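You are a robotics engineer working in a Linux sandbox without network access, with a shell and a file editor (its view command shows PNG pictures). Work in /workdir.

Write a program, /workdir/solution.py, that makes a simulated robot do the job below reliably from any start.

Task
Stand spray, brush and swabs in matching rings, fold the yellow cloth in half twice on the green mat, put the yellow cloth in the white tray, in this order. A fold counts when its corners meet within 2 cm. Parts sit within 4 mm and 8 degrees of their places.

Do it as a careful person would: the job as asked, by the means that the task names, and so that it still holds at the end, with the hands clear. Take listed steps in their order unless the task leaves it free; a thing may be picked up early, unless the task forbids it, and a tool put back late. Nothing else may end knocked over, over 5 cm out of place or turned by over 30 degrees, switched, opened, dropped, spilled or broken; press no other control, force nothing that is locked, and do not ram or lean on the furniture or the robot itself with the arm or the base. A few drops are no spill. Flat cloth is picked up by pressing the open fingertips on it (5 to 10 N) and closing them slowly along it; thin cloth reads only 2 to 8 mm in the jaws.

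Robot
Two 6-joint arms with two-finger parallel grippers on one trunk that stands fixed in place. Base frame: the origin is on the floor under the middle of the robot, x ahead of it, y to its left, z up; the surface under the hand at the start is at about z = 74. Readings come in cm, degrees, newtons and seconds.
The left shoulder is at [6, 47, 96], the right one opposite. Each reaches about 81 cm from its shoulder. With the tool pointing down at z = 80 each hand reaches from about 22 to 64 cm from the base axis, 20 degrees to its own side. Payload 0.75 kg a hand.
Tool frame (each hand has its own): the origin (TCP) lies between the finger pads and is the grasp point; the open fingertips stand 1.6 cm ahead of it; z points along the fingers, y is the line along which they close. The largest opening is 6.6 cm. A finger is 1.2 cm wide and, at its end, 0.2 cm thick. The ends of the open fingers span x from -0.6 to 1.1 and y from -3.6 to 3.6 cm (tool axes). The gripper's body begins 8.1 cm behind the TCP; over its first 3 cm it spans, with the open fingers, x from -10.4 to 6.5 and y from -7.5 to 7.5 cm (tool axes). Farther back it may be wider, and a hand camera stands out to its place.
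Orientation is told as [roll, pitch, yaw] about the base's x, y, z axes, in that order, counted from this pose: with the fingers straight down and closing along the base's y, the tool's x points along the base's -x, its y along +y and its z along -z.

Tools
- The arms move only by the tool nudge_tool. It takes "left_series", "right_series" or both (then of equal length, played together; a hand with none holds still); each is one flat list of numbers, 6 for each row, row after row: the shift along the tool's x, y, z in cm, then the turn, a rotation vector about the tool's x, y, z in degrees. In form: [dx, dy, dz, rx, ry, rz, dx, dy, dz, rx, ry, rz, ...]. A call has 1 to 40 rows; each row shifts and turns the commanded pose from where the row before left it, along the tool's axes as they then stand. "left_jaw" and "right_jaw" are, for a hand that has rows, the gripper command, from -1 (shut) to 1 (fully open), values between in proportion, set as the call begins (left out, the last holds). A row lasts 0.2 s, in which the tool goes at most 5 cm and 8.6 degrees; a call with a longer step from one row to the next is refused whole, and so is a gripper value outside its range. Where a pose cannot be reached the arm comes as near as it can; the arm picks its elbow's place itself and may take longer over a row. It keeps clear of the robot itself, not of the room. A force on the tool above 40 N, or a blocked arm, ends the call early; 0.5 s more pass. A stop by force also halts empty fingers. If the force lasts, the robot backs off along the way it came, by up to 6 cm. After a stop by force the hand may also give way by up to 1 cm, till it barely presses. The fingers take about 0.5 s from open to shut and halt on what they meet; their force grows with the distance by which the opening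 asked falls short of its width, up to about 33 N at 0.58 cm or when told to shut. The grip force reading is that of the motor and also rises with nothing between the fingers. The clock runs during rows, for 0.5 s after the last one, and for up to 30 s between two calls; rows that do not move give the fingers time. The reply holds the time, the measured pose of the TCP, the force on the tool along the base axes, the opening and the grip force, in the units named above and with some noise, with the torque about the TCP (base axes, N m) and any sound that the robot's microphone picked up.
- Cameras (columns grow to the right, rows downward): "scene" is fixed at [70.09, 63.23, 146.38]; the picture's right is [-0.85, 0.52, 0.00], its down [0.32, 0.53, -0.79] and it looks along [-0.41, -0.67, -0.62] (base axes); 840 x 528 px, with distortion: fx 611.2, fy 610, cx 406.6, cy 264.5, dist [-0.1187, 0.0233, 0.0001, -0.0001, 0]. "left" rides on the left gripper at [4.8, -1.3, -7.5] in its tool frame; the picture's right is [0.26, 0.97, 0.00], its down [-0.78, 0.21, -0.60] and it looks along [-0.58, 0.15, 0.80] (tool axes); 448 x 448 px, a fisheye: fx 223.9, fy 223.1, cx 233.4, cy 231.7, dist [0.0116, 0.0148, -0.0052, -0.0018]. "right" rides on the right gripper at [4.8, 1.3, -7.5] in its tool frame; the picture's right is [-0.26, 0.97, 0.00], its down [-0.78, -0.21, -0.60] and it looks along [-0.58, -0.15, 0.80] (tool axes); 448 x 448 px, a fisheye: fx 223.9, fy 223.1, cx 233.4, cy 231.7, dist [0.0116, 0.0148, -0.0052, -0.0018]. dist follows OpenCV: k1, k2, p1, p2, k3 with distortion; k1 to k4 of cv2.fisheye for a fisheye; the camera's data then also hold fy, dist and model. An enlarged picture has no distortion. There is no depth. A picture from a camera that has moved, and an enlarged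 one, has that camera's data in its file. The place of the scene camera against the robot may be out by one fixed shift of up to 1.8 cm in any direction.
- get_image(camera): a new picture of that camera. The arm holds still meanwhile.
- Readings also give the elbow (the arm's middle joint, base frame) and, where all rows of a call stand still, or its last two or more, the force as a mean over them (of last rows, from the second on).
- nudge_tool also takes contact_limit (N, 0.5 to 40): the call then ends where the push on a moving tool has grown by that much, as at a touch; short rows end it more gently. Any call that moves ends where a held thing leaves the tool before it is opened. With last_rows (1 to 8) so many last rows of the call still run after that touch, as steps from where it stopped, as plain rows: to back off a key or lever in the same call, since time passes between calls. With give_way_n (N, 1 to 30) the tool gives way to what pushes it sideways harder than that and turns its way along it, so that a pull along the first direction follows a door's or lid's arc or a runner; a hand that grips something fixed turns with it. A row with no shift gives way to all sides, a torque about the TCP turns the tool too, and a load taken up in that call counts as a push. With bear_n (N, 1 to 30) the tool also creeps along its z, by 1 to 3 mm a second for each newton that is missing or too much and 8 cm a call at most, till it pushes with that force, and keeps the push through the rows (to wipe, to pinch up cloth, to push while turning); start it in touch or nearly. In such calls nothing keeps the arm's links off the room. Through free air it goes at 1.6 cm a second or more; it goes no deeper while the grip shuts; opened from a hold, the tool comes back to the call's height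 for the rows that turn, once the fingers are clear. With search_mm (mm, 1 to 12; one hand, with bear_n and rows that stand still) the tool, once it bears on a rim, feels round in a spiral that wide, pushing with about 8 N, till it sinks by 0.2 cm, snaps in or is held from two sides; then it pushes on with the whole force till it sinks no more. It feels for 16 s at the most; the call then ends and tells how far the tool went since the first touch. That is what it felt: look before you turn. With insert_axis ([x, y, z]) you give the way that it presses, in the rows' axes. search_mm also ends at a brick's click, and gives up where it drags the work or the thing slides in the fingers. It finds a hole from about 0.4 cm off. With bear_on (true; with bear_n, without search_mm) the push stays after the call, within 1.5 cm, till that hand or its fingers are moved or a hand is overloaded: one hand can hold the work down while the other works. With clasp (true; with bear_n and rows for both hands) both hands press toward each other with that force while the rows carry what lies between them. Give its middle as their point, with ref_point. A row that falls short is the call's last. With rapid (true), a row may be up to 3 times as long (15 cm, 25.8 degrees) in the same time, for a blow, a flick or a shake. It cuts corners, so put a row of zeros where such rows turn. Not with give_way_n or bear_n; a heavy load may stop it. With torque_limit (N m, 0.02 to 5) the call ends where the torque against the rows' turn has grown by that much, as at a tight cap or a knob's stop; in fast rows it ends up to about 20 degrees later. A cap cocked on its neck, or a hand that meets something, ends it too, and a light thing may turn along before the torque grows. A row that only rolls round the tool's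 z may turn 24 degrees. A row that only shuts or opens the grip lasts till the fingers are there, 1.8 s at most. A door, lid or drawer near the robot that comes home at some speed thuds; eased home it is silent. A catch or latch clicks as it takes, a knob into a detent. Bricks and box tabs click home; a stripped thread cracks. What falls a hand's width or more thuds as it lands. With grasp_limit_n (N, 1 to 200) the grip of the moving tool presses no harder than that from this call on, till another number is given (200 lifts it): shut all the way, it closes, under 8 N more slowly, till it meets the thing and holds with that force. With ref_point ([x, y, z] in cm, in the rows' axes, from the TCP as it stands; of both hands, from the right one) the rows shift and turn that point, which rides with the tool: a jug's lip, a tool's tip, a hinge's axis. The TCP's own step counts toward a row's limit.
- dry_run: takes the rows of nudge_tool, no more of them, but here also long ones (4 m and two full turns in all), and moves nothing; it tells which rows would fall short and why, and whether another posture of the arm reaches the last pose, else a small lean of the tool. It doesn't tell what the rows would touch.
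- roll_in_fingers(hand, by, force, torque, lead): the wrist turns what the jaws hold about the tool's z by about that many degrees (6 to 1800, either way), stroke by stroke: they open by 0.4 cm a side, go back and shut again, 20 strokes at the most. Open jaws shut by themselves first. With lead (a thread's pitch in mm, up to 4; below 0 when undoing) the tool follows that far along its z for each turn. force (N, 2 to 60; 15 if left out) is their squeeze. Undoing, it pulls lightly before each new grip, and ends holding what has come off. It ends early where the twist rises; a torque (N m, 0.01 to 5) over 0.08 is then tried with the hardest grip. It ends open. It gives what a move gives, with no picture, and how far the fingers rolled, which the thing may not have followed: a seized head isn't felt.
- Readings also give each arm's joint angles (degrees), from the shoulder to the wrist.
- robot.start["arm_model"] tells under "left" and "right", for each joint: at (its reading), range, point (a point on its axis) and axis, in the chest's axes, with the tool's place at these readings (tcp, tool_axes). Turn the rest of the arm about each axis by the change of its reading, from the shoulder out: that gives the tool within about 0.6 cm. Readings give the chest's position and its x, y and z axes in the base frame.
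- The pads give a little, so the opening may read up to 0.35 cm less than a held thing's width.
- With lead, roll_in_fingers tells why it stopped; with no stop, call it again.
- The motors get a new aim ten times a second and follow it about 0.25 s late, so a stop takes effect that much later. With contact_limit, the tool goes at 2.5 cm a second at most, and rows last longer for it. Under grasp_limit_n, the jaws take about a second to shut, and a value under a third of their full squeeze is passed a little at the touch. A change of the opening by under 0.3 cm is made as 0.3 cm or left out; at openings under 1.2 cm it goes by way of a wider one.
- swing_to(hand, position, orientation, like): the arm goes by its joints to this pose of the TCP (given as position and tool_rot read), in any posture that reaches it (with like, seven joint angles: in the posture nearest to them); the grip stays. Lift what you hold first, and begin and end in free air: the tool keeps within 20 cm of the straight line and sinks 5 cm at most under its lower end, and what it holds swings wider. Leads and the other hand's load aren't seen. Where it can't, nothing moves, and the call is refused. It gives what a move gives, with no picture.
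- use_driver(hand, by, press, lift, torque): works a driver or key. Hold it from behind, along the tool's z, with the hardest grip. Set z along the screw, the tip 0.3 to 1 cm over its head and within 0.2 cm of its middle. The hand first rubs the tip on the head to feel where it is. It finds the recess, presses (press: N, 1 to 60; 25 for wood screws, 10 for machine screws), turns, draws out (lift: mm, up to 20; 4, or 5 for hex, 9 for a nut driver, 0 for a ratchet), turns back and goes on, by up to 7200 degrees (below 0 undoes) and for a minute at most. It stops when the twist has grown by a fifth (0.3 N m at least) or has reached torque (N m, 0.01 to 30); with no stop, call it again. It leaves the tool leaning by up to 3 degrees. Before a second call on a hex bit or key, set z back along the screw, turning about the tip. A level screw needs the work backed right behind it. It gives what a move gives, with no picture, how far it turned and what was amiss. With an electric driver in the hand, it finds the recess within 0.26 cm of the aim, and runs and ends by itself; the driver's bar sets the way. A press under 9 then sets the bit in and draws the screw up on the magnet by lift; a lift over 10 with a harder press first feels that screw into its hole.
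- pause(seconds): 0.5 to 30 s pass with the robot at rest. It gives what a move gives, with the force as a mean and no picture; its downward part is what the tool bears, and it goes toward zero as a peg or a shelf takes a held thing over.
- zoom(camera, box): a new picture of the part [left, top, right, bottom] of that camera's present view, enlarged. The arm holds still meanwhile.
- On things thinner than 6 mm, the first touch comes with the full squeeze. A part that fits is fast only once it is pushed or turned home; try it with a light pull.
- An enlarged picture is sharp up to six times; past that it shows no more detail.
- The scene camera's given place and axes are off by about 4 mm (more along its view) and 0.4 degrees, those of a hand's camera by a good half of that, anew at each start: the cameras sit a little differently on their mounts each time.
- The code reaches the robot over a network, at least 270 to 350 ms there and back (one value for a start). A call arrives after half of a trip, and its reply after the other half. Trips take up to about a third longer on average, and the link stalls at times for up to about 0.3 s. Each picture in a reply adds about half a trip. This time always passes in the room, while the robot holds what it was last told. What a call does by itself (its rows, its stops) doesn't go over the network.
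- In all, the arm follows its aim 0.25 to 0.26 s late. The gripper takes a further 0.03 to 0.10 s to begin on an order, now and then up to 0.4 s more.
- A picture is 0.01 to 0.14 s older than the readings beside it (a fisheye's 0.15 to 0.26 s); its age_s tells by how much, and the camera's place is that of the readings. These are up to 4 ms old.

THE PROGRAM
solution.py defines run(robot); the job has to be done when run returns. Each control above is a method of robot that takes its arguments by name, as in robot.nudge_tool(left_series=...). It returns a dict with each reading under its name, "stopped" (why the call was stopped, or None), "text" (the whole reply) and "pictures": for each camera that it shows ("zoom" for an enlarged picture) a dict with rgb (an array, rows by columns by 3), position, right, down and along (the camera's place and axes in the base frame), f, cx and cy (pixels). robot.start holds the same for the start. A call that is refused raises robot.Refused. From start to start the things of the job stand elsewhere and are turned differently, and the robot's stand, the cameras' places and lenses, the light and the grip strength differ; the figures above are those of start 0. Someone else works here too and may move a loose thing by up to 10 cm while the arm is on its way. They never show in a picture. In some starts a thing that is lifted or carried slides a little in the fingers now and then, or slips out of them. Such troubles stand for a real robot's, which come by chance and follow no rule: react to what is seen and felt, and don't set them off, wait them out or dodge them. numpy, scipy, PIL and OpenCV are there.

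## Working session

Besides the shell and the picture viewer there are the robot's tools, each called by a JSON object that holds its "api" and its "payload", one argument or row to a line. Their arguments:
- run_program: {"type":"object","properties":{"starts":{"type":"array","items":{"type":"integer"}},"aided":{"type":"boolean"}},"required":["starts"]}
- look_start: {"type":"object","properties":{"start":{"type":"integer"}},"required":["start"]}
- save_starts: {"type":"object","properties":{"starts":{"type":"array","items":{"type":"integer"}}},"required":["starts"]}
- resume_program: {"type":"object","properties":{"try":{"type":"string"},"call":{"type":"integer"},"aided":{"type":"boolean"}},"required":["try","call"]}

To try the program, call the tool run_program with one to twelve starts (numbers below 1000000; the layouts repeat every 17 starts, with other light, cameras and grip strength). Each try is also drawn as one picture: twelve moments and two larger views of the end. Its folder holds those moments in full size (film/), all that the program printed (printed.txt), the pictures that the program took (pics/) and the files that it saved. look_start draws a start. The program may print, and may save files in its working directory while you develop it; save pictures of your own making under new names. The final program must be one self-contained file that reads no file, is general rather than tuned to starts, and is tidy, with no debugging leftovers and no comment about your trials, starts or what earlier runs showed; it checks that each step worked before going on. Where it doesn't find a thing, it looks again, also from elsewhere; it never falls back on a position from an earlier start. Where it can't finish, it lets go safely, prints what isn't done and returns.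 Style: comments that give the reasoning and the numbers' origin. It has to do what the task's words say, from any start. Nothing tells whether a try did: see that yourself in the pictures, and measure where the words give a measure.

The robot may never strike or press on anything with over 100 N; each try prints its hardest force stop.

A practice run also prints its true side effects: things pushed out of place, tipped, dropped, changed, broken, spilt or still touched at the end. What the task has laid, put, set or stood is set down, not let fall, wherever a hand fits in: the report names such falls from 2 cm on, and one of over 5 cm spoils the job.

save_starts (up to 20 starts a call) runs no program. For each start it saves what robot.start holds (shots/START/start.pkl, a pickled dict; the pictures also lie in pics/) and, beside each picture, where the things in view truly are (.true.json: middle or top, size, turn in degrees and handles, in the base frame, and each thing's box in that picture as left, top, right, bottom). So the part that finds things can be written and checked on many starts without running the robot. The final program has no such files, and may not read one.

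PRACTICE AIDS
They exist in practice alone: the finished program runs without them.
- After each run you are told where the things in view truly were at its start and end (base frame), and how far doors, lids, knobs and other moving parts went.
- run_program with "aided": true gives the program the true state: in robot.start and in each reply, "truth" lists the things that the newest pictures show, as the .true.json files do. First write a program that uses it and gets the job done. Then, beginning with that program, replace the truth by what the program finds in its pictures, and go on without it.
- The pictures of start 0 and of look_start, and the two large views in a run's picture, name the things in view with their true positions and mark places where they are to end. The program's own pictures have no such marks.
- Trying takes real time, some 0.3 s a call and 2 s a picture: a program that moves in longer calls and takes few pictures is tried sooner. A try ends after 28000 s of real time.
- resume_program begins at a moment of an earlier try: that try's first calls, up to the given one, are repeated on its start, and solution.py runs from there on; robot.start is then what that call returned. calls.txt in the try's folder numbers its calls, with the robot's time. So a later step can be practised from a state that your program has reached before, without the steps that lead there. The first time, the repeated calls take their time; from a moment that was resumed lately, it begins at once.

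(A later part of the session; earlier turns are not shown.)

View /tmp/m.png

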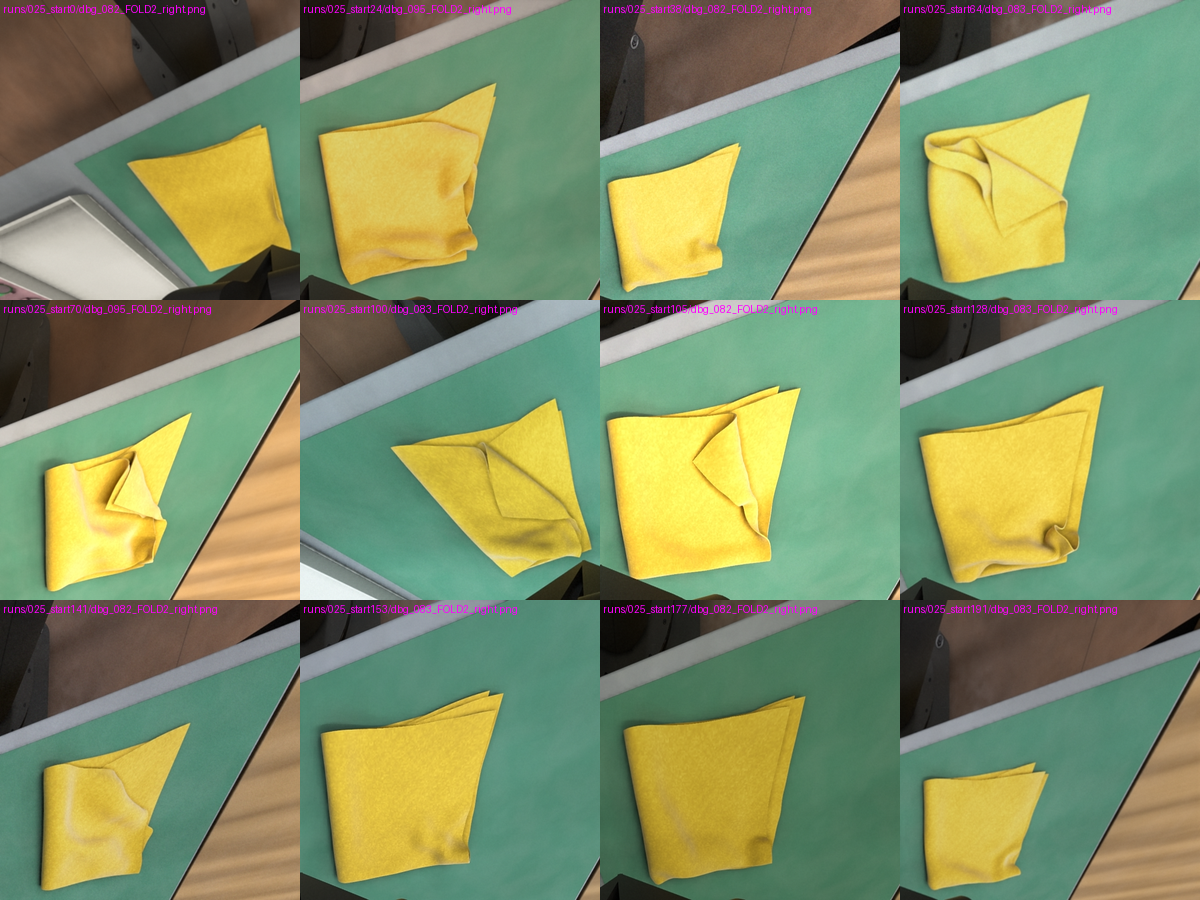

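View /tmp/m2.png

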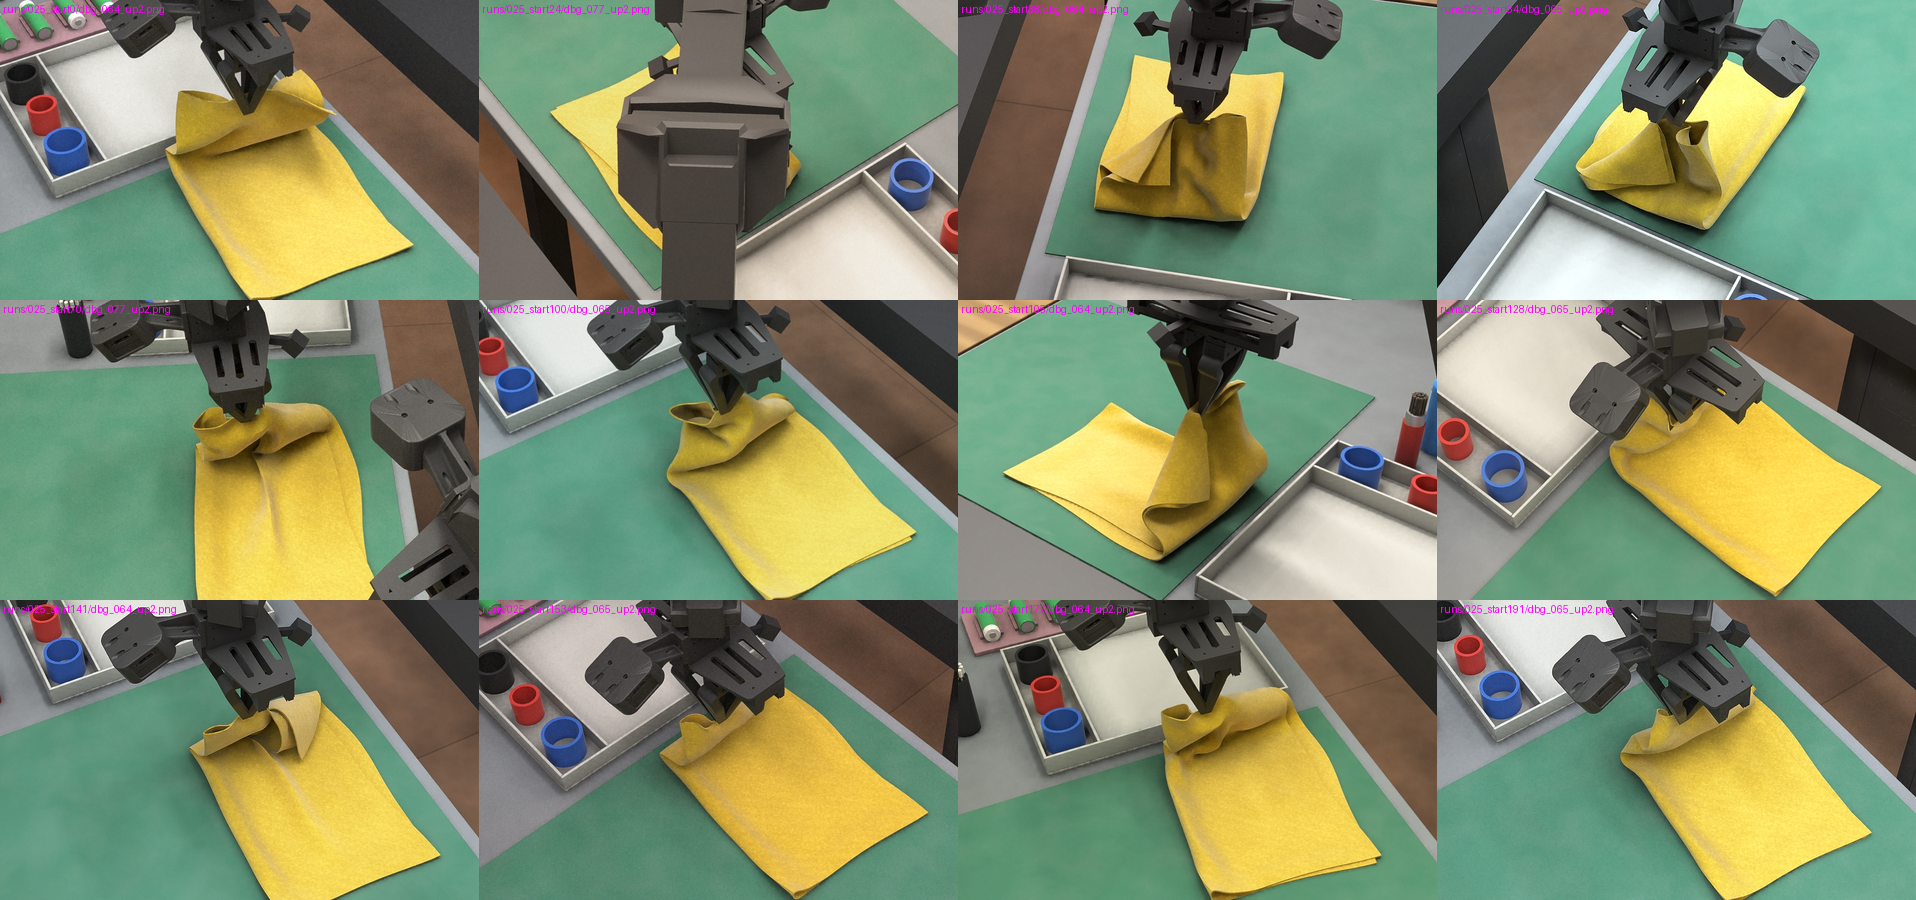

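View /tmp/m3.png

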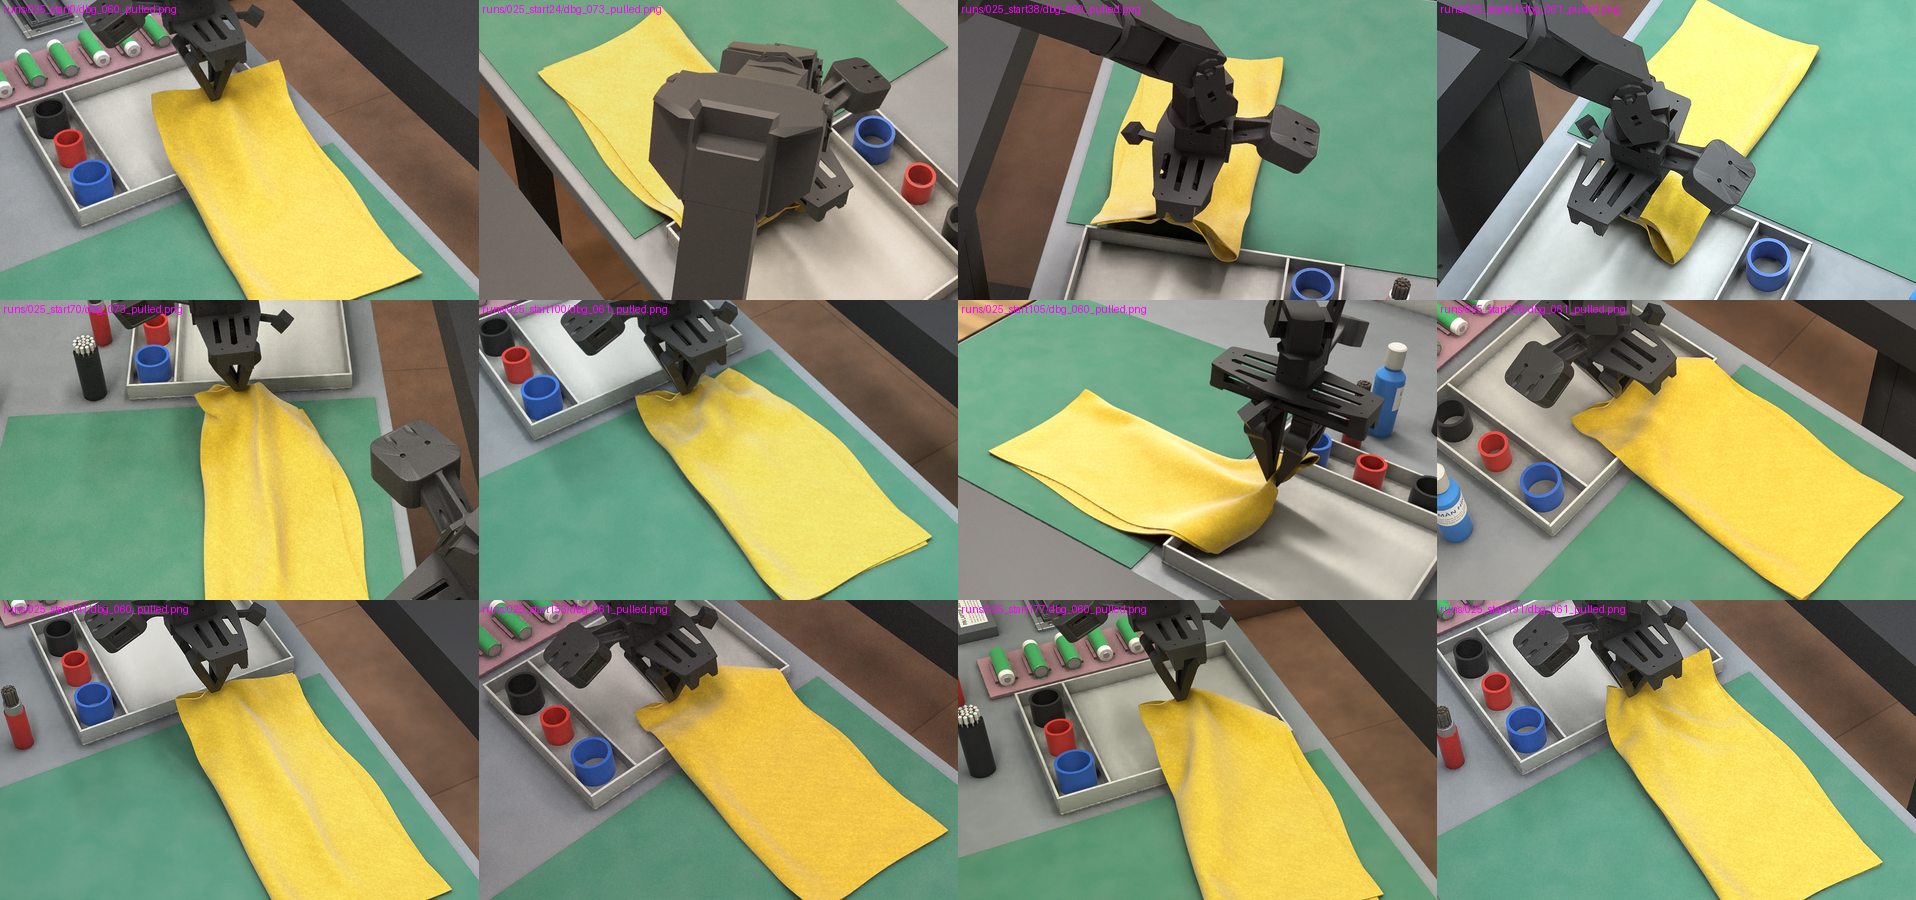

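```bash
cd /workdir/src; cat old/x_fold_018.py; cat g_cloth.py
```

```text
def CLOTH(rig, tag, hands=(), pts=None, m=4):
    for h in hands:
        v = rig.look(h); z = rig.enlarge(h, v, [h.pose[0] + h.pose[1][:, 2] * 1.3] if pts is None else [pts[h]], m); LOG.image(z.rgb, tag.strip() + '_' + h.name); LOG.keep(tag.strip() + '_' + h.name, v, z)
    if not hands: rig.look()
    c = np.array(TRUE('yellow cloth')); t = LOG.truth['yellow cloth']
    P(tag, c.tolist(), 'top', t['top_z'], 'dL', (c[3] - c[0]).round(1), 'dR', (c[2] - c[1]).round(1), 'dB', (c[0] - c[1]).round(1), 'max %.1f' % max(length(a - b) for a in c for b in c))
    return c

def pinch(F, hand, corner, normals, out, d, layers, lean=0, roll=3):
    rig = F.rig; w = d + 1.2
    for attempt in range(3):
        t = Touch(hand, at_height(corner - out * d, MAT_TOP + 0.15), out, roll + (0, -1.5, 1.5)[attempt], lean)
        def aim(view, reach):
            c = corner_in(view, corner, normals, reach) if normals else None
            P('  corner', None if c is None else c - corner)
            return corner if c is None else c
        corner = aim(F.hover([t], 5, w)[0], 1.5); t.spot = at_height(corner - out * d, t.spot[2])
        rig.move({hand: [t.over(2.2, w)]}, step=1.5, hold=1)
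        corner = aim(rig.look(hand), 0.8); t.spot = at_height(corner - out * d, t.spot[2])
        F.press(t, 7, w)
        corner = aim(rig.look(hand), 0.8); t.inset = level(t.spot - corner)
        F.work_jaws(t, list(np.arange(w - 1, 1.2, -1)) + [0], 7)
        rig.stay([hand], 2, jaws={hand: 0})
        P('PINCHED', hand.name, attempt, t.lean, hand.opening, 'inset err', t.inset + out * d, 'drift', t.point - t.spot)
        if hand.opening > 0.08 + 0.04 * layers:
            F.lift(t, 1); return t
        rig.stay([hand], 2, jaws={hand: 2}); F.lift(t, 3)
    raise Trouble('no pinch')

def arc_path(touch, end, across_fold, H, lean1):
    start = touch.point
    twist = -2 * wrap(bearing(touch.out) - bearing(across_fold))
    lean0 = heading(touch.yaw) * touch.lean
    poses = []
    for s in np.linspace(0, 1, 25)[1:]:
        f = (1 - np.cos(np.pi * s)) / 2
        point = start + f * (end - start) + UP * H * (4 * f * (1 - f)) ** 0.7
        lean = lean0 + f * (lean1 - lean0); radial = unit(level(point - touch.hand.shoulder))
        for extra in range(0, 60, 1):
            l = lean + radial * extra
            pose = touch.pose(point, tool_axes(touch.yaw + twist * smooth_step((s - 0.1) / 0.7), length(l), bearing(l)))
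            if length(touch.hand.elbow_and_wrist(touch.hand.as_read(pose))[1] - touch.hand.shoulder) < 59.0: break
        poses.append(pose)
    return poses

def lay(F, ts, targets, normals, across_fold, layers, leans, V, tag):
    rig, bench, hands = F.rig, F.bench, [t.hand for t in ts]; targets = list(targets)
    starts = [t.point for t in ts]
    def ends(): return [at_height(c + mirrored(t.inset, across_fold), MAT_TOP + layers * LAYER + 0.2) for c, t in zip(targets, ts)]
    e0 = ends(); paths = [arc_path(t, e, across_fold, V['H'], l) for t, e, l in zip(ts, e0, leans)]
    def part(a, b): return {t.hand: [(p[0] + e - f, p[1]) for p in path[a:b]] for t, path, e, f in zip(ts, paths, ends(), e0)}
    for a, b, reach in ((0, 13, 2.0), (13, 20, 1.0)):
        rig.move(part(a, b), step=2.0, hold=1)
        for k, h in enumerate(hands):
            c = corner_in(bench.locate(h), at_height(targets[k], MAT_TOP + layers * LAYER / 2), normals[k], reach)
            P('  bottom', h.name, None if c is None else c - targets[k], h.opening)
            if c is not None: targets[k] = c
        rig.look()
    rig.move(part(20, 24), step=0.8, hold=1)
    P('  at', *[t.point - e for t, e in zip(ts, ends())])
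    CLOTH(rig, '  end' + tag)
    outward = [mirrored(t.out, across_fold) for t in ts]
    rig.move({t.hand: [(t.hand.pose[0] + o * 0.6 + UP * 0.4, t.hand.pose[1])] for t, o in zip(ts, outward)}, step=0.5, hold=1, jaws={h: 2.2 for h in hands})
    rig.move({h: [raised(h.pose, 4)] for h in hands}, step=1.0)
    CLOTH(rig, '  open' + tag, hands, dict(zip(hands, ends())))
    return targets, ends(), outward

def iron(F, hand, spot, out, L, V):
    t = Touch(hand, spot, out, V['iroll'])
    F.hover([t], 4)
    F.press(t, 4)
    F.work_jaws(t, np.arange(1.3, L + 0.1, 0.9), 4)
    F.lift(t, 3)

def pinch_test(F):
    rig = F.rig; sheet = F.see(1); L, R = rig.hands
    for n, (hand, k) in enumerate(((R, 2), (L, 3), (R, 1), (L, 0))):
        j = VAR - 6; d = (2.0, 2.6)[(n // 2 + j) % 2]; roll = (0.5, 2.5, 4.5)[(j + n) % 3]; step = (0.5, 1.0)[j // 3 % 2]; force = 7
        out = unit(sum(sheet.normals[k])); w = d + 1.2; corner = sheet.corners[k]
        t = Touch(hand, at_height(corner - out * d, MAT_TOP + 0.15), out, roll)
        def aim(view, reach):
            c = corner_in(view, corner, sheet.normals[k], reach); return corner if c is None else c
        corner = aim(F.hover([t], 5, w)[0], 2.5); t.spot = at_height(corner - out * d, t.spot[2])
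        rig.move({hand: [t.over(2.2, w)]}, step=1.5, hold=1)
        corner = aim(rig.look(hand), 0.8); t.spot = at_height(corner - out * d, t.spot[2])
        F.press(t, force, w); v = rig.look(hand)
        corner = aim(v, 0.8); inset = level(t.spot - corner); c0 = np.array(TRUE('yellow cloth'))[k]
        ims = [rig.enlarge(hand, v, [t.point], 2.6).rgb]; rel = []
        for o in list(np.arange(w - step, 1.25, -step)) + [0]:
            F.work_jaws(t, [o], force)
            if o < 2.3:
                ims.append(rig.enlarge(hand, v, [hand.pose[0] + hand.pose[1] @ t.tip - level(t.point - v.eye) * 0], 2.6).rgb); rel.append((np.array(TRUE('yellow cloth'))[k] - c0).round(1).tolist())
        rig.stay([hand], 2, jaws={hand: 0}); g = hand.opening
        F.lift(t, 3); v = rig.look(hand); ims.append(rig.enlarge(hand, v, [t.point], 2.6).rgb)
        P('TEST', hand.name, k, 'd', d, 'roll', roll, 'step', step, 'lean', t.lean, 'in %.1f side %.1f' % (-inset @ out, inset @ np.cross(UP, out)), 'gap', g, hand.opening, 'z', round(TRUE('yellow cloth')[k][2] - t.point[2], 1), rel)
        LOG.image(np.hstack([cv2.resize(m, (224, 224), interpolation=cv2.INTER_AREA) for m in [ims[0]] + ims[-4:]]), 'test')
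        rig.move({hand: [t.over(0.5)]}, step=1.0); rig.stay([hand], 2, jaws={hand: 3}); F.lift(t, 4)

def run(robot):
    robot = LOG.wrap(robot)
    try:
        V = dict(phi=48, d=2.4, d2=(2.8, 3.4)[VAR % 2], H=11.5, iroll=(-2.5, -1)[VAR // 6 % 2], tr=('spine', 'open', 'corner')[VAR // 2 % 3]); P(V)
        bench = Bench(robot); bench.survey(); rig = bench.rig; mat = bench.mat
        F = Folder(bench); sheet = F.see(1); hands = rig.hands; L, R = hands
        away, left = heading(mat.yaw), heading(mat.yaw + 90)
        middle = mat.middle - away * 2.8 + left * np.clip(3.5 - mat.middle[1], -2.5, 3.8) + UP * LAYER
        ts, goals = [], []
        for hand, k in zip(hands, (0, 1)):
            spot = sheet.corners[k] + 3 * (sheet.away - hand.side * sheet.left)
            ts.append(Touch(hand, spot, left * hand.side)); goals.append(middle + (sheet.size[0] + sheet.size[1] - 13) / 4 * (-away + hand.side * left))
        F.hover(ts, 4)
        rig.move({t.hand: [t.over(1.5), t.over(-0.2)] for t in ts}, step=0.6, pressing=True); rig.stay(hands, 7, bear_n=4)
        for _ in range(3):
            lefts = {t.hand: level(g - t.point) for t, g in zip(ts, goals)}; far = max(map(length, lefts.values()))
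            if far > 0.4: rig.push(lefts, int(far / 0.8) + 1, bear_n=4)
        for h in hands: h.goal = h.read
        rig.move({h: [raised(h.pose, 4)] for h in hands}, step=1.0)
        if VAR >= 6: return pinch_test(F)
        sheet = F.see(1); P('off', sheet.middle - middle, bearing(sheet.away))
        ts = [pinch(F, h, sheet.corners[k], sheet.normals[k], heading(bearing(sheet.away) + h.side * V['phi']), V['d'], 1) for h, k in ((R, 2), (L, 3))][::-1]
        bottoms, ends, outward = lay(F, ts, sheet.corners[:2], sheet.normals[:2], sheet.away, 2, [np.zeros(3)] * 2, V, '1')
        for h, e, o in zip(hands, ends, outward): iron(F, h, at_height(e - o * 1.5, MAT_TOP + 2 * LAYER), o, V['d'] + 2.8, V)
        c = CLOTH(rig, 'FOLD1', hands, dict(zip(hands, bottoms)))
        sheet = F.see(2); a = bearing(sheet.away)
        tR = pinch(F, R, sheet.corners[0], sheet.normals[0], heading(a + 145), V['d2'], 2, lean=30) if not bench.travel({L: (mat.middle + [0, 24, 18], tool_axes(-45))}) else None
        tL = pinch(F, L, sheet.corners[3], sheet.normals[3], heading(a + 50), V['d2'], 2)
        bottoms, ends, outward = lay(F, [tL, tR], [sheet.corners[2], sheet.corners[1]], [sheet.normals[2], sheet.normals[1]], sheet.left, 4, [np.zeros(3), heading(20) * 20], V, '2')
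        bench.travel({L: bench.parked(L)}, step=4.0)
        for e, o in zip(ends, outward): iron(F, R, at_height(e - o * 1.5, MAT_TOP + 4 * LAYER), o, V['d2'] + 2.8, V)
        sheet = F.see(4)
        CLOTH(rig, 'FOLD2', [R], {R: sheet.middle}, 11)
        bench.travel({L: bench.parked(L)}, step=4.0)
        for views in bench.overviews(bench.beyond_tray()):
            if bench.see_tray(views): break
        tray = bench.tray; a = bearing(sheet.away); cs = sheet.corners
        rim, out, normals = dict(spine=((cs[0] + cs[3]) / 2, sheet.left, None), open=((cs[1] + cs[2]) / 2, -sheet.left, None), corner=(cs[1], heading(a - 135), sheet.normals[1]))[V['tr']]
        span = 2 * length(level(rim - sheet.middle)); d = 3.2
        t = pinch(F, R, rim, normals, out, d, 4); hang = span - d
        yaw = wrap(tray.yaw - a); out = turn(UP * yaw) @ out
        end = at_height(tray.well + out * (span / 2 - d), TRAY_FLOOR + 0.9); start = end - out * (hang + 1.0)
        axes = turn(UP * yaw) @ t.axes; high = TABLE + hang + 6
        rig.move({R: [t.pose(at_height(t.point, high), t.axes), t.pose(at_height(start, high), axes)]}, step=1.5, hold=1)
        v = rig.look(); LOG.image(rig.enlarge(None, v, [start + UP * 8], 14).rgb, 'hang'); P('hang', R.opening, TRUE('yellow cloth'))
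        th = np.radians(np.linspace(90, 0, 13)); pts = [start + out * (hang + 1) * np.cos(x) ** 1.33 + UP * hang * np.sin(x) ** 1.33 for x in th]
        rig.move({R: [t.pose(p, axes) for p in pts]}, step=1.2, hold=1)
        CLOTH(rig, '  laid')
        rig.move({R: [(R.pose[0] + out * 0.5 + UP * 0.3, R.pose[1])]}, step=0.5, hold=1, jaws={R: 2.6})
        rig.move({R: [raised(R.pose, 5), (at_height(tray.well, TABLE + 20), tool_axes(0))]}, step=1.5, jaws={R: 2.6})
        CLOTH(rig, 'TRAY', [R], {R: tray.well}, 12)
    except Exception as e:
        import traceback; P('TROUBLE', traceback.format_exc()[-700:])
    finally:
        LOG.save()
# ---------------------------------------------------------------- seeing the cloth

LAYER = 0.2   # the cloth's thickness


def cloth_border(view, z):
    """The cloth's outline in a view, laid on a level: points and outward normals."""
    pixels, normals, within, beyond = border(view, is_yellow, np.array([1.0, 0.0, -1.0]))
    points, normals = on_level(view, pixels, normals, z)
    # A dark grey neighbour is a finger or an arm in front of the cloth, not its edge.
    keep = view.shows(points + 0.3 * normals) & (is_green(beyond) | (beyond.max(1) > 0.45 * within.max(1)))
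    return points[keep], normals[keep]


def cloth_outline(views, middle, z):
    """The outline of what is yellow in some view and green in none; None if that is no more than a scrap."""
    step, half = 0.2, 36
    grid = table_grid(middle, half, step) + UP * (z - TABLE)
    yellow, green = np.zeros((2, len(grid)), bool)
    for view in views:
        colours, shown = view.colours(grid), view.shows(grid)
        yellow |= is_yellow(colours) & shown
        green |= is_green(colours) & shown
    side = round(len(grid) ** 0.5)
    area = cv2.morphologyEx((yellow & ~green).reshape(side, side).astype(np.uint8), cv2.MORPH_OPEN, np.ones((3, 3)))
    LOG.image(np.dstack([area * 255, yellow.reshape(side, side) * np.uint8(255), green.reshape(side, side) * np.uint8(100)]).transpose(1, 0, 2)[::-1, ::-1].copy(), 'map')  # dbg
    contour = max(cv2.findContours(area, cv2.RETR_EXTERNAL, cv2.CHAIN_APPROX_NONE)[0], key=cv2.contourArea, default=None)
    if contour is None or cv2.contourArea(contour) * step ** 2 < 80:
        return None
    return grid.reshape(side, side, 3)[contour[:, 0, 1], contour[:, 0, 0]]


class Sheet:
    """The cloth as it lies, open or folded: a four-sided figure.

    Its corners are counted from the near left one: near left, near right, far right, far left.
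    """

    def __init__(self, outline):
        self.outline = outline
        yaw = (cv2.minAreaRect(outline[:, :2].astype(np.float32))[2] + 45) % 90 - 45
        self.away, self.left = heading(yaw), heading(yaw + 90)
        self.normals = [(a * self.away, b * self.left) for a, b in ((-1, 1), (-1, -1), (1, -1), (1, 1))]
        self.corners = np.array([outline[np.argmax(outline @ (a + b))] for a, b in self.normals])
        self.middle = self.corners.mean(0)
        self.size = np.ptp(outline @ self.away), np.ptp(outline @ self.left)


def corner_in(view, guess, normals, reach):
    """Where two edges with about these normals meet near a guess; None if they don't show there."""
    points, outward = cloth_border(view, guess[2])
    corner = guess
    for band in (reach, reach, 0.7, 0.5, 0.5):
        shift = np.zeros(3)
        for normal, other in (normals, normals[::-1]):
            along, out = (corner - points) @ other, (points - corner) @ normal
            # The edges wave over a hand's length, so only their last 5 cm count.
            use = (outward @ normal > 0.8) & (np.abs(out) < band + 0.2 * along) & (along > 0.4) & (along < 5)
            if use.sum() < 5 or np.ptp(along[use]) < 1.2:
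                return None
            shift += normal * np.polyfit(along[use], out[use], 1)[1]
        corner = corner + shift
    return corner


# ---------------------------------------------------------------- handling the cloth

def smooth_step(x):
    x = np.clip(x, 0, 1)
    return x * x * (3 - 2 * x)


def mirrored(vector, normal):
    return vector - 2 * (vector @ normal) * normal


def level(vector):
    return at_height(vector, 0)


class Touch:
    """A hand's stance on the cloth: one fingertip on `spot`, the other toward `out` from it.

    A positive roll lowers the outer fingertip.
    """

    def __init__(self, hand, spot, out, roll=0.0, lean=0):
        self.hand, self.spot, self.out = hand, spot, out
        radial = bearing(spot - hand.shoulder)
        self.yaw = min((bearing(out) + 90, bearing(out) - 90), key=lambda yaw: abs(wrap(yaw - radial)))
        # Both tips must touch, so the tool may lean only in the plane of its pads: as little as reach allows.
        for self.lean in range(lean, 47, 2):
            self.axes = turn(np.cross(UP, out) * roll) @ tool_axes(self.yaw, self.lean)
            self.tip = np.array([min(0.06 * self.lean, 0.6), 0, TIP])   # leaning, a tip stands on its corner
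            self.reachable = all(hand.reaches(self.over(height, 4)) for height in (-1, 5))
            if self.reachable:
                break

    def pose(self, point, axes):
        return point - axes @ self.tip, axes

    def over(self, height, opening=0.0):
        return self.pose(self.spot + self.out * opening / 2 + UP * height, self.axes)

    @property
    def point(self):
        """The middle between the fingertips."""
        return self.hand.pose[0] + self.hand.pose[1] @ self.tip

    def bearing_down(self, force):
        """The options of a call that presses straight down, however the tool leans."""
        return {"bear_n": force, "insert_axis": (-UP @ self.hand.pose[1]).round(3).tolist()}


class Folder:
    def __init__(self, bench):
        self.bench, self.rig = bench, bench.rig

    def see(self, layers):
        """The cloth from both hands, shut and well above it, and from the scene camera."""
        bench, rig = self.bench, self.rig
        bench.travel({hand: (bench.mat.middle + [-11, 15 * hand.side, 20], tool_axes(0)) for hand in rig.hands},
                     jaws={hand: 0 for hand in rig.hands}, step=4.0)
        views = [bench.locate(hand) for hand in rig.hands] + [rig.look()]
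        outline = cloth_outline(views, bench.mat.middle, MAT_TOP + layers * LAYER)
        if outline is None:
            raise Trouble("the yellow cloth was not found")
        sheet = Sheet(outline)
        P('sheet', sheet.corners[:, :2].round(1).tolist(), np.round(sheet.size, 1), TRUE('yellow cloth'))  # dbg
        return sheet

    def hover(self, touches, height, opening=0.0):
        """Bring hands over their spots, and let their cameras tell where they truly are."""
        self.bench.travel({touch.hand: touch.over(height, opening) for touch in touches},
                          jaws={touch.hand: opening for touch in touches})
        return [self.bench.locate(touch.hand) for touch in touches]

    def press(self, touch, force, opening=0.0):
        """Set the fingertips down. Where they stop tells the hand's height better than its camera did."""
        hand = touch.hand
        self.rig.move({hand: [touch.over(1.5, opening), touch.over(-0.2, opening)]}, step=0.6, pressing=True)
        P('  near', hand.name, touch.point - touch.spot - touch.out * opening / 2)  # dbg
        self.rig.stay([hand], 7, **touch.bearing_down(force))
        P('  touch', hand.name, touch.point - touch.spot - touch.out * opening / 2, LOG.calls[-1][hand.name]['F'])  # dbg
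        hand.correct(UP * (touch.spot[2] - 0.1 - touch.point[2]), np.eye(3))   # the cloth gives by 1 mm
        touch.spot = at_height(touch.point - touch.out * opening / 2, touch.spot[2])

    def work_jaws(self, touch, openings, force):
        """Open or shut by small steps while the hand follows, so that the inner finger stays put."""
        for opening in openings:
            self.rig.push({touch.hand: level(touch.spot + touch.out * opening / 2 - touch.point)}, 2,
                          jaws={touch.hand: opening}, grasp_limit_n=SQUEEZE, **touch.bearing_down(force))
            P('  jaws', touch.hand.name, touch.hand.opening, touch.point - touch.spot - touch.out * touch.hand.opening / 2, LOG.calls[-1][touch.hand.name]['F'])  # dbg

    def lift(self, touch, height):
        """Pressing has crept the command down by an unknown length, so it is taken back until the tips rise."""
        hand = touch.hand
        for _ in range(5):
            hand.goal = hand.read
            self.rig.move({hand: [raised(hand.pose, max(height, 1.0))]}, step=1.0)
            if touch.point[2] > touch.spot[2] + height / 3:
                break

    def drag(self, touch, shift, force=3):
        self.press(touch, force)
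        goal = touch.spot + shift
        for _ in range(4):
            left = level(goal - touch.point)
            if length(left) < 0.2:
                break
            self.rig.push({touch.hand: left}, int(length(left) / 0.8) + 1, **touch.bearing_down(force))
            P('  dragged', touch.hand.name, touch.point - goal, LOG.calls[-1][touch.hand.name]['F'])  # dbg
        self.lift(touch, 3)
```

```bash
cd /workdir/src; cat a_base.py b_rig.py dbg.py
```

```text
import copy

import cv2
import numpy as np
from scipy.spatial import cKDTree
from scipy.spatial.transform import Rotation

# Lengths are in cm and angles in degrees throughout. A pose is a pair (point, 3 x 3 axes).
UP = np.array([0.0, 0.0, 1.0])
FINGERS_DOWN = np.diag([-1.0, 1.0, -1.0])   # the tool's axes at roll = pitch = yaw = 0
TABLE = 74.0                                # the world's heights are counted from the table top
MAT_TOP, MAT_SIZE = TABLE + 0.2, 41.6       # measured on the mat


class Trouble(Exception):
    """A step could not be finished; the message says which."""


# ---------------------------------------------------------------- geometry

def unit(v):
    return v / (np.linalg.norm(v, axis=-1, keepdims=True) + 1e-12)


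def length(v):
    return np.linalg.norm(v, axis=-1)


def turn(vector):
    return Rotation.from_rotvec(vector, degrees=True).as_matrix()


def turn_vector(matrix):
    return Rotation.from_matrix(matrix).as_rotvec(degrees=True)


def turn_between(a, b):
    """The shortest turn that takes direction a to direction b."""
    return turn(unit(np.cross(a, b)) * np.degrees(np.arccos(np.clip(unit(a) @ unit(b), -1, 1))))


def across(axis, toward):
    """The direction square to an axis that lies nearest to another direction."""
    return unit(toward - (toward @ axis) * axis)


def heading(angle):
    return np.array([np.cos(np.radians(angle)), np.sin(np.radians(angle)), 0.0])


def bearing(v):
    return np.degrees(np.arctan2(v[1], v[0]))


def wrap(angle):
    return (angle + 180) % 360 - 180


def at_height(point, z):
    return np.array([point[0], point[1], z], float)


def tool_axes(yaw, lean=0.0, toward=None):
    """Fingers down, turned by yaw, their tips then leant toward a bearing (the yaw if none is given)."""
    toward = yaw if toward is None else toward
    return turn(heading(toward - 90) * lean) @ turn(UP * yaw) @ FINGERS_DOWN


def blend(a, b, share):
    """The pose that lies a share of the way from pose a to pose b."""
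    return a[0] + share * (b[0] - a[0]), turn(share * turn_vector(b[1] @ a[1].T)) @ a[1]


# ---------------------------------------------------------------- cameras

class View:
    """A picture with its camera model. `blocked` marks pixels that show the camera's own hand."""

    def __init__(self, picture):
        self.rgb = picture["rgb"]
        self.eye = np.array(picture["position"], float)
        axes = np.array([picture["right"], picture["down"], picture["along"]], float).T
        self.axes = Rotation.from_matrix(axes).as_matrix()
        self.f = np.array([picture["f"], picture.get("fy", picture["f"])], float)
        self.centre = np.array([picture["cx"], picture["cy"]], float)
        self.fisheye = picture.get("model") == "fisheye"
        self.dist = np.array(picture.get("dist", [0.0] * 5), float)
        self.size = np.array(self.rgb.shape[1::-1])
        self.blocked = np.zeros(self.rgb.shape[:2], np.uint8)
        self.smooth = cv2.GaussianBlur(self.rgb.astype(np.float32), (0, 0), 0.7)

    def moved(self, shift, rotation, about):
        view = copy.copy(self)
        view.eye = about + rotation @ (self.eye - about) + shift
        view.axes = rotation @ self.axes
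        return view

    def _stretch(self, r):
        """The lens model's radial factor (OpenCV's; the tangential terms are under 0.1 px)."""
        k, r2 = self.dist, r * r
        if self.fisheye:
            return 1 + r2 * (k[0] + r2 * (k[1] + r2 * (k[2] + r2 * k[3])))
        return 1 + r2 * (k[0] + r2 * k[1])

    def project(self, points):
        local = (np.asarray(points) - self.eye) @ self.axes
        side = length(local[..., :2]) + 1e-9
        angle = np.arctan2(side, local[..., 2])
        # Angles far outside the field of view are capped, where the lens polynomial would fold back.
        r = np.minimum(angle, 1.6) if self.fisheye else np.tan(np.minimum(angle, 1.0))
        return local[..., :2] * (r * self._stretch(r) / side)[..., None] * self.f + self.centre

    def rays(self, pixels):
        xy = (np.asarray(pixels, float) - self.centre) / self.f
        r = seen = length(xy) + 1e-9
        for _ in range(8):
            r = seen / self._stretch(r)
        angle = r if self.fisheye else np.arctan(r)
        local = np.concatenate([xy * (np.sin(angle) / seen)[..., None], np.cos(angle)[..., None]], -1)
        return local @ self.axes.T

    def on_level(self, pixels, z):
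        rays = self.rays(pixels)
        return self.eye + rays * ((z - self.eye[2]) / np.minimum(rays[..., 2], -1e-3))[..., None]

    def sample(self, image, pixels):
        """Bilinear samples of an image, of this picture's size, at pixels of any shape."""
        flat = np.asarray(pixels, np.float32).reshape(-1, 2)
        # remap wants a map of under 32767 pixels a side, so the list is folded into rows.
        rows = np.resize(flat, (len(flat) // 256 + 1, 256, 2)) if len(flat) else np.zeros((1, 256, 2), np.float32)
        values = cv2.remap(np.asarray(image, np.float32), rows[..., 0], rows[..., 1], cv2.INTER_LINEAR)
        return values.reshape(rows.shape[0] * 256, -1)[:len(flat)].reshape(pixels.shape[:-1] + image.shape[2:])

    def shows(self, points):
        pixels = self.project(points)
        inside = ((pixels > 3) & (pixels < self.size - 4)).all(-1)
        column, row = np.moveaxis(np.clip(pixels, 0, self.size - 1).astype(int), -1, 0)
        return inside & (self.blocked[row, column] == 0)

    def block(self, points, margin=0):
        """Mark the convex hull of some points as hidden, on a copy of the mask."""
        hull = cv2.convexHull(np.clip(self.project(points), -3000, 3000).astype(np.int32))
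        self.blocked = cv2.fillConvexPoly(self.blocked.copy(), hull, 1)
        if margin:
            cv2.polylines(self.blocked, [hull], True, 1, 2 * int(margin))

    def colours(self, points):
        """The colours seen at some points, with the grain smoothed."""
        return self.sample(self.smooth, self.project(points))


def hsv(rgb):
    values = np.asarray(rgb, np.float32).reshape(-1, 1, 3) / 255
    return np.moveaxis((cv2.cvtColor(values, cv2.COLOR_RGB2HSV) if len(values) else values).reshape(rgb.shape), -1, 0)


def is_green(rgb):
    """The mat has hue 137 to 162 and saturation 0.3 to 0.45; the table's saturation is under 0.18."""
    hue, saturation, value = hsv(rgb)
    return (hue > 115) & (hue < 180) & (saturation > 0.22) & (value > 0.22)


def is_yellow(rgb):
    """The cloth has hue 42 to 61 and saturation 0.45 to 0.76; wood lies under hue 38."""
    hue, saturation, value = hsv(rgb)
    return (hue > 38) & (hue < 75) & (saturation > 0.3) & (value > 0.4)


# ---------------------------------------------------------------- the robot

FULL_OPENING = 6.6
TIP = 1.6            # the fingertips stand this far ahead of the TCP
# Friction lets each joint rest anywhere within so many degrees of its aim (measured with small steps).
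DEAD_BAND = np.array([0.14, 1.05, 0.42, 0.12, 0.23, 0.12])
SAG = 0.033          # degrees that the shoulder hangs lower for each further cm of reach (measured)


def finger_corners(opening, side):
    """Corners of one finger in the tool frame: a wedge that widens from its tip to 5.2 by 2.7 cm."""
    levels = ((TIP, 0.6, 0.0, 0.3), (-3.5, 2.7, 0.0, 2.7), (-8.1, 2.3, 0.0, 2.7))
    return np.array([[x, side * (opening / 2 + y), z]
                     for z, half, *faces in levels for x in (-half, half) for y in faces])


class Hand:
    """One hand: its readings, its arm's geometry, and how far it truly lies from where it is read.

    The true pose differs from the read one by a shift and a turn about the TCP that change only slowly
    with the posture, so they are kept from one look of the hand's camera to the next.
    """

    def __init__(self, name, start):
        self.name = name
        self.side = 1 if name == "left" else -1
        model = start["arm_model"][name]
        chain = np.array([model["point"][k] for k in (1, 3, 5)] + [model["tcp"]], float)
        self.shoulder = start["chest position"] + chain[0] @ start["chest axes"]
        self.upper_arm, self.forearm, self.wrist_to_tcp = length(np.diff(chain, axis=0))
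        self.shift, self.rotation = np.zeros(3), np.eye(3)
        self.slack = np.zeros(6)   # where each joint's aim lies in its dead band
        self.note(start)
        self.anchor()

    def note(self, reply):
        angles = Rotation.from_euler("xyz", reply[self.name + "_tool_rot"], degrees=True)
        self.read = np.array(reply[self.name + "_position"], float), angles.as_matrix() @ FINGERS_DOWN
        self.opening = reply[self.name + "_finger_gap"]

    @property
    def pose(self):
        return self.read[0] + self.shift, self.rotation @ self.read[1]

    def as_read(self, pose):
        return pose[0] - self.shift, self.rotation.T @ pose[1]

    def correct(self, shift, rotation):
        self.shift, self.rotation = self.shift + shift, rotation @ self.rotation

    def elbow_and_wrist(self, read):
        wrist = read[0] - self.wrist_to_tcp * read[1][:, 2]
        span = wrist - self.shoulder
        along = (length(span) + (self.upper_arm ** 2 - self.forearm ** 2) / length(span)) / 2
        rise = np.sqrt(max(self.upper_arm ** 2 - along ** 2, 4.0))
        return self.shoulder + along * unit(span) + rise * across(unit(span), UP), wrist

    def reaches(self, pose):
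        """Within reach with 1.2 cm to spare, and with the wrist bent: a straight one spins the forearm."""
        read = self.as_read(pose)
        elbow, wrist = self.elbow_and_wrist(read)
        return (length(wrist - self.shoulder) < self.upper_arm + self.forearm - 1.2
                and unit(wrist - elbow) @ read[1][:, 2] < np.cos(np.radians(20)))

    def jacobian(self, read):
        """How the tool shifts and turns for one degree of each of the six joints."""
        elbow, wrist = self.elbow_and_wrist(read)
        hinge, forearm, tool = unit(np.cross(UP, wrist - self.shoulder)), unit(wrist - elbow), read[1][:, 2]
        axes = np.array([UP, hinge, hinge, forearm, unit(np.cross(forearm, tool)), tool])
        pivots = np.array([self.shoulder, self.shoulder, elbow, wrist, wrist, wrist])
        return np.c_[np.radians(np.cross(axes, read[0] - pivots)), axes].T

    def joint_steps(self, start, end):
        """The joints' steps between two near poses (damped, for a stretched arm)."""
        jacobian = self.jacobian(end)
        step = np.r_[end[0] - start[0], turn_vector(end[1] @ start[1].T)]
        return np.linalg.solve(jacobian.T @ jacobian + 1e-4 * np.eye(6), jacobian.T @ step)

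    def aim_for(self, read):
        """The command under which the arm, with its present slack, rests at a pose."""
        lag = self.slack.copy()
        lag[1] -= SAG * (length((read[0] - self.shoulder)[:2]) - 30)
        step = self.jacobian(read) @ lag
        return read[0] + step[:3], turn(step[3:]) @ read[1]

    def lead(self, start, end):
        """The command for a short step: each joint that has to move is aimed across its dead band first."""
        # The factor lets a step of a tenth of the band ask for all of it, yet ignores the readings' noise.
        self.slack = np.clip(self.slack + 20 * self.joint_steps(start, end), -DEAD_BAND, DEAD_BAND)
        return self.aim_for(end)

    def anchor(self):
        """Count further steps from where the hand has got to."""
        self.goal, self.aim = self.read, self.aim_for(self.read)


def steps_between(starts, ends, step, angle):
    """Several hands' moves, cut into as many equal steps as the longest needs."""
    count = max(max(length(b[0] - a[0]) / step, length(turn_vector(b[1] @ a[1].T)) / angle, 1)
                for a, b in zip(starts, ends))
    count = int(np.ceil(count))
    return [[blend(a, b, (k + 1) / count) for a, b in zip(starts, ends)] for k in range(count)]


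class Rig:
    """The robot's controls, in true poses."""

    def __init__(self, robot):
        self.robot = robot
        self.left, self.right = self.hands = Hand("left", robot.start), Hand("right", robot.start)
        self.scene_error = np.zeros(3), np.eye(3)

    def play(self, hands, stages, jaws=None, hold=0, **options):
        """Lead the commanded poses through stages (one pose a hand). Returns why it was stopped, or None."""
        rows = []
        for stage in stages:
            for aims in steps_between([hand.aim for hand in hands], stage, 4.9, 8.4):   # the limits of a row
                rows.append([np.r_[(aim[0] - hand.aim[0]) @ hand.aim[1], turn_vector(hand.aim[1].T @ aim[1])]
                             for hand, aim in zip(hands, aims)])
                for hand, aim in zip(hands, aims):
                    hand.aim = aim
        rows = np.array(rows + [np.zeros((len(hands), 6))] * hold).round(4)
        for hand, opening in (jaws or {}).items():
            options[hand.name + "_jaw"] = float(np.clip(2 * opening / FULL_OPENING - 1, -1, 1))
        for first in range(0, len(rows), 40):
            series = {hand.name + "_series": rows[first:first + 40, k].ravel().tolist() for k, hand in enumerate(hands)}
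            reply = self.robot.nudge_tool(**series, **options)
            for hand in self.hands:
                hand.note(reply)
            LOG.call(self, hands, reply, options)  # dbg
            if reply["stopped"]:
                for hand in hands:
                    # A stop makes the measured pose the commanded one.
                    hand.goal, hand.aim, hand.slack = hand.read, hand.read, np.zeros(6)
                break
        return reply["stopped"]

    def move(self, paths, step=3.0, pressing=False, **options):
        """Take hands through lists of true poses, `step` cm to a row of 0.2 s.

        With `pressing`, what a hand falls short is kept as a push, and the next move goes on from the goal.
        """
        hands = list(paths)
        last, stages = [hand.goal for hand in hands], []
        for poses in zip(*paths.values()):
            for reads in steps_between(last, [hand.as_read(pose) for hand, pose in zip(hands, poses)], step, 6.5):
                stages.append([hand.lead(a, b) for hand, a, b in zip(hands, last, reads)])
                last = reads
        for hand, goal in zip(hands, last):
            hand.goal = goal
        stopped = self.play(hands, stages, **options)
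        if not (pressing or stopped):
            for hand in hands:
                hand.anchor()
        return stopped

    def stay(self, hands, rows, **options):
        return self.play(hands, [[hand.aim for hand in hands]], hold=rows - 1, **options)

    def push(self, shifts, rows, **options):
        """Shift the commands of hands that touch something, so that they keep their push."""
        self.play(list(shifts), [[(hand.aim[0] + shift * (k + 1) / rows, hand.aim[1]) for hand, shift in shifts.items()]
                                 for k in range(rows)], **options)

    def ease(self, hands):
        """Take a push back without moving."""
        for hand in hands:
            hand.goal = hand.read
        self.move({hand: [hand.pose] for hand in hands}, hold=1)

    def look(self, hand=None, box=None):
        """A picture from a hand's camera or the scene camera, whole or enlarged, in its true place."""
        camera = hand.name if hand else "scene"
        if box is None:
            view = View(self.robot.get_image(camera=camera)["pictures"][camera])
        else:
            view = View(self.robot.zoom(camera=camera, box=box)["pictures"]["zoom"])
        LOG.picture(self, hand, view)  # dbg
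        if hand is None:
            return view.moved(*self.scene_error, view.eye)
        view = view.moved(hand.shift, hand.rotation, hand.read[0])
        point, axes = hand.pose
        for side in (1, -1):
            corners = finger_corners(hand.opening, side)
            # Points along all chords, since a fisheye bends the finger's edges.
            chords = corners[:, None, None] + np.linspace(0, 1, 5)[:, None] * (corners - corners[:, None])[:, :, None]
            chords = chords.reshape(-1, 3)
            view.block(point + chords[chords[:, 2] > -6] @ axes.T, margin=0.02 * view.f[0])
        if view.fisheye:
            pixels = np.dstack(np.meshgrid(*map(np.arange, view.size)))
            # The lens shows 61 degrees to each side, and the gripper's body fills what looks backward.
            rays = view.rays(pixels)
            view.blocked |= (rays @ view.axes[:, 2] < np.cos(np.radians(61))) | (rays @ axes[:, 2] < 0.1)
        return view

    def enlarge(self, hand, whole, points, margin):
        """An enlarged picture of some points, with a margin in cm; `whole` is the camera's present view."""
        pixels = whole.project(points)
        middle = (pixels.min(0) + pixels.max(0)) / 2
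        half = np.ptp(pixels, axis=0) / 2 + margin * whole.f / length(np.mean(points, 0) - whole.eye)
        half = whole.size * np.clip((half / whole.size).max(), 1 / 12, 1 / 3)   # sharp up to six times
        middle = np.clip(middle, half, whole.size - half)
        return self.look(hand, [int(x) for x in np.r_[middle - half, middle + half]])


import os as _os, re as _re, pickle as _pickle
from PIL import Image as _Image
np.set_printoptions(precision=2, suppress=True, linewidth=200)
_m = _re.findall(r'start(\d+)', _os.getcwd())
START = int(_m[0]) if _m else -1
VAR = START // 17
class _Log:
    def __init__(s): s.f = open('out.txt', 'w') if _m else None; s.calls = []; s.n = 0; s.pics = []; s.truth = {}; s.clock = 0; s.ims = []
    def wrap(s, robot):
        log = s
        class W:
            def __getattr__(w, k):
                a = getattr(robot, k)
                if k in ('start', 'Refused'): return a
                def f(**kw):
                    r = a(**kw); log.n += 1; log.clock = r.get('clock', log.clock); log.see(r); return r
                return f
        s.see(robot.start); return W()
    def see(s, r):
        for t in r.get('truth') or []: s.truth[t['name'] + ('_top' if 'top' in t else '')] = t
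    def call(s, rig, aims, reply, options):
        s.calls.append(dict(n=s.n, opt=dict(options), stopped=reply['stopped'], clock=reply['clock'], **{h.name: dict(aim=h.aim, read=h.read, joints=reply[h.name + '_joint angles'], slack=h.slack, moved=h in aims, gap=h.opening, F=reply[h.name + '_wrist_force']) for h in rig.hands}))
        extra = [l for l in reply['text'].split('\n') if l and not _re.match('(clock|left_|right_|chest|left joints|right joints|truth)', l)]
        if extra or reply['stopped']: P('   text:', reply['stopped'], extra)
    def picture(s, rig, hand, view):
        s.pics.append(dict(n=s.n, cam=hand.name if hand else 'scene', off=(hand.shift, hand.rotation, hand.read[0]) if hand else rig.scene_error, pose=hand.pose if hand else None, gap=hand.opening if hand else None))
    drawing = False
    def edges(s, view, points, seen, good, first):
        if first: s.e = []
        s.e.append((view, points, seen, good))
    def draw(s, H):
        s.cov = np.linalg.inv(H)
        if not s.drawing: return
        last = s.e[-len(s.e) // 7:]
        for view in {id(e[0]): e[0] for e in last}.values():
            U = np.concatenate([view.project(e[1]) for e in last if e[0] is view]); S = np.concatenate([e[2] for e in last if e[0] is view]); G = np.concatenate([e[3] for e in last if e[0] is view])
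            if not S.any(): continue
            a = np.maximum(U[S].min(0) - 15, 0).astype(int); b = np.minimum(U[S].max(0) + 15, view.size).astype(int); z = 300 / max(b - a)
            m = cv2.resize(view.rgb[a[1]:b[1], a[0]:b[0]], None, fx=z, fy=z, interpolation=cv2.INTER_CUBIC)
            for u, sn, g in zip(U, S, G): cv2.circle(m, tuple(((u - a + .5) * z).astype(int).tolist()), 1, (0, 255, 0) if g else (255, 0, 255) if sn else (255, 255, 0), -1)
            s.k = getattr(s, 'k', 0) + 1; cv2.putText(m, str(s.n), (2, 12), 0, .45, (255, 255, 0)); s.image(m, '%03d' % s.k)
    def keep(s, tag, *views, **extra):
        if _m: _pickle.dump(dict(views=[{k: v for k, v in w.__dict__.items() if k != 'smooth'} for w in views], truth=s.truth.get('yellow cloth'), **extra), open(f'keep_{s.n:03d}_{tag}.pkl', 'wb'))
    def save(s):
        _pickle.dump(dict(calls=s.calls, pics=s.pics), open('log.pkl', 'wb'))
    def image(s, m, tag=''):
        if _m: _Image.fromarray(m).save(f'dbg_{s.n:03d}_{tag}.png')
        else: s.ims.append(m)
LOG = _Log()
def P(*a): print(f'#{LOG.n} t={LOG.clock:.0f}', *a, file=LOG.f, flush=True)
def SHOW(tag, *hands):
    for h in hands:
        p, R = h.pose; P(tag, h.name[0], p, Rotation.from_matrix(R @ FINGERS_DOWN).as_euler('xyz', degrees=True).round(1), 'gap', h.opening, 'lag', h.aim[0] - h.read[0], 'F', LOG.calls[-1][h.name]['F'])
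def TRUE(name):
    t = LOG.truth.get(name); return None if t is None else (t.get('own_corners') or (t.get('centre'), t.get('tilt')))

def SHOWMISS(poses):
    P('  miss', *[x for h, p in poses.items() for x in (h.name[0], p[0] - h.pose[0], turn_vector(p[1] @ h.pose[1].T).round(1))])
NAMES = dict(spray='screen spray', brush='dust brush', swabs='swab tube')
```

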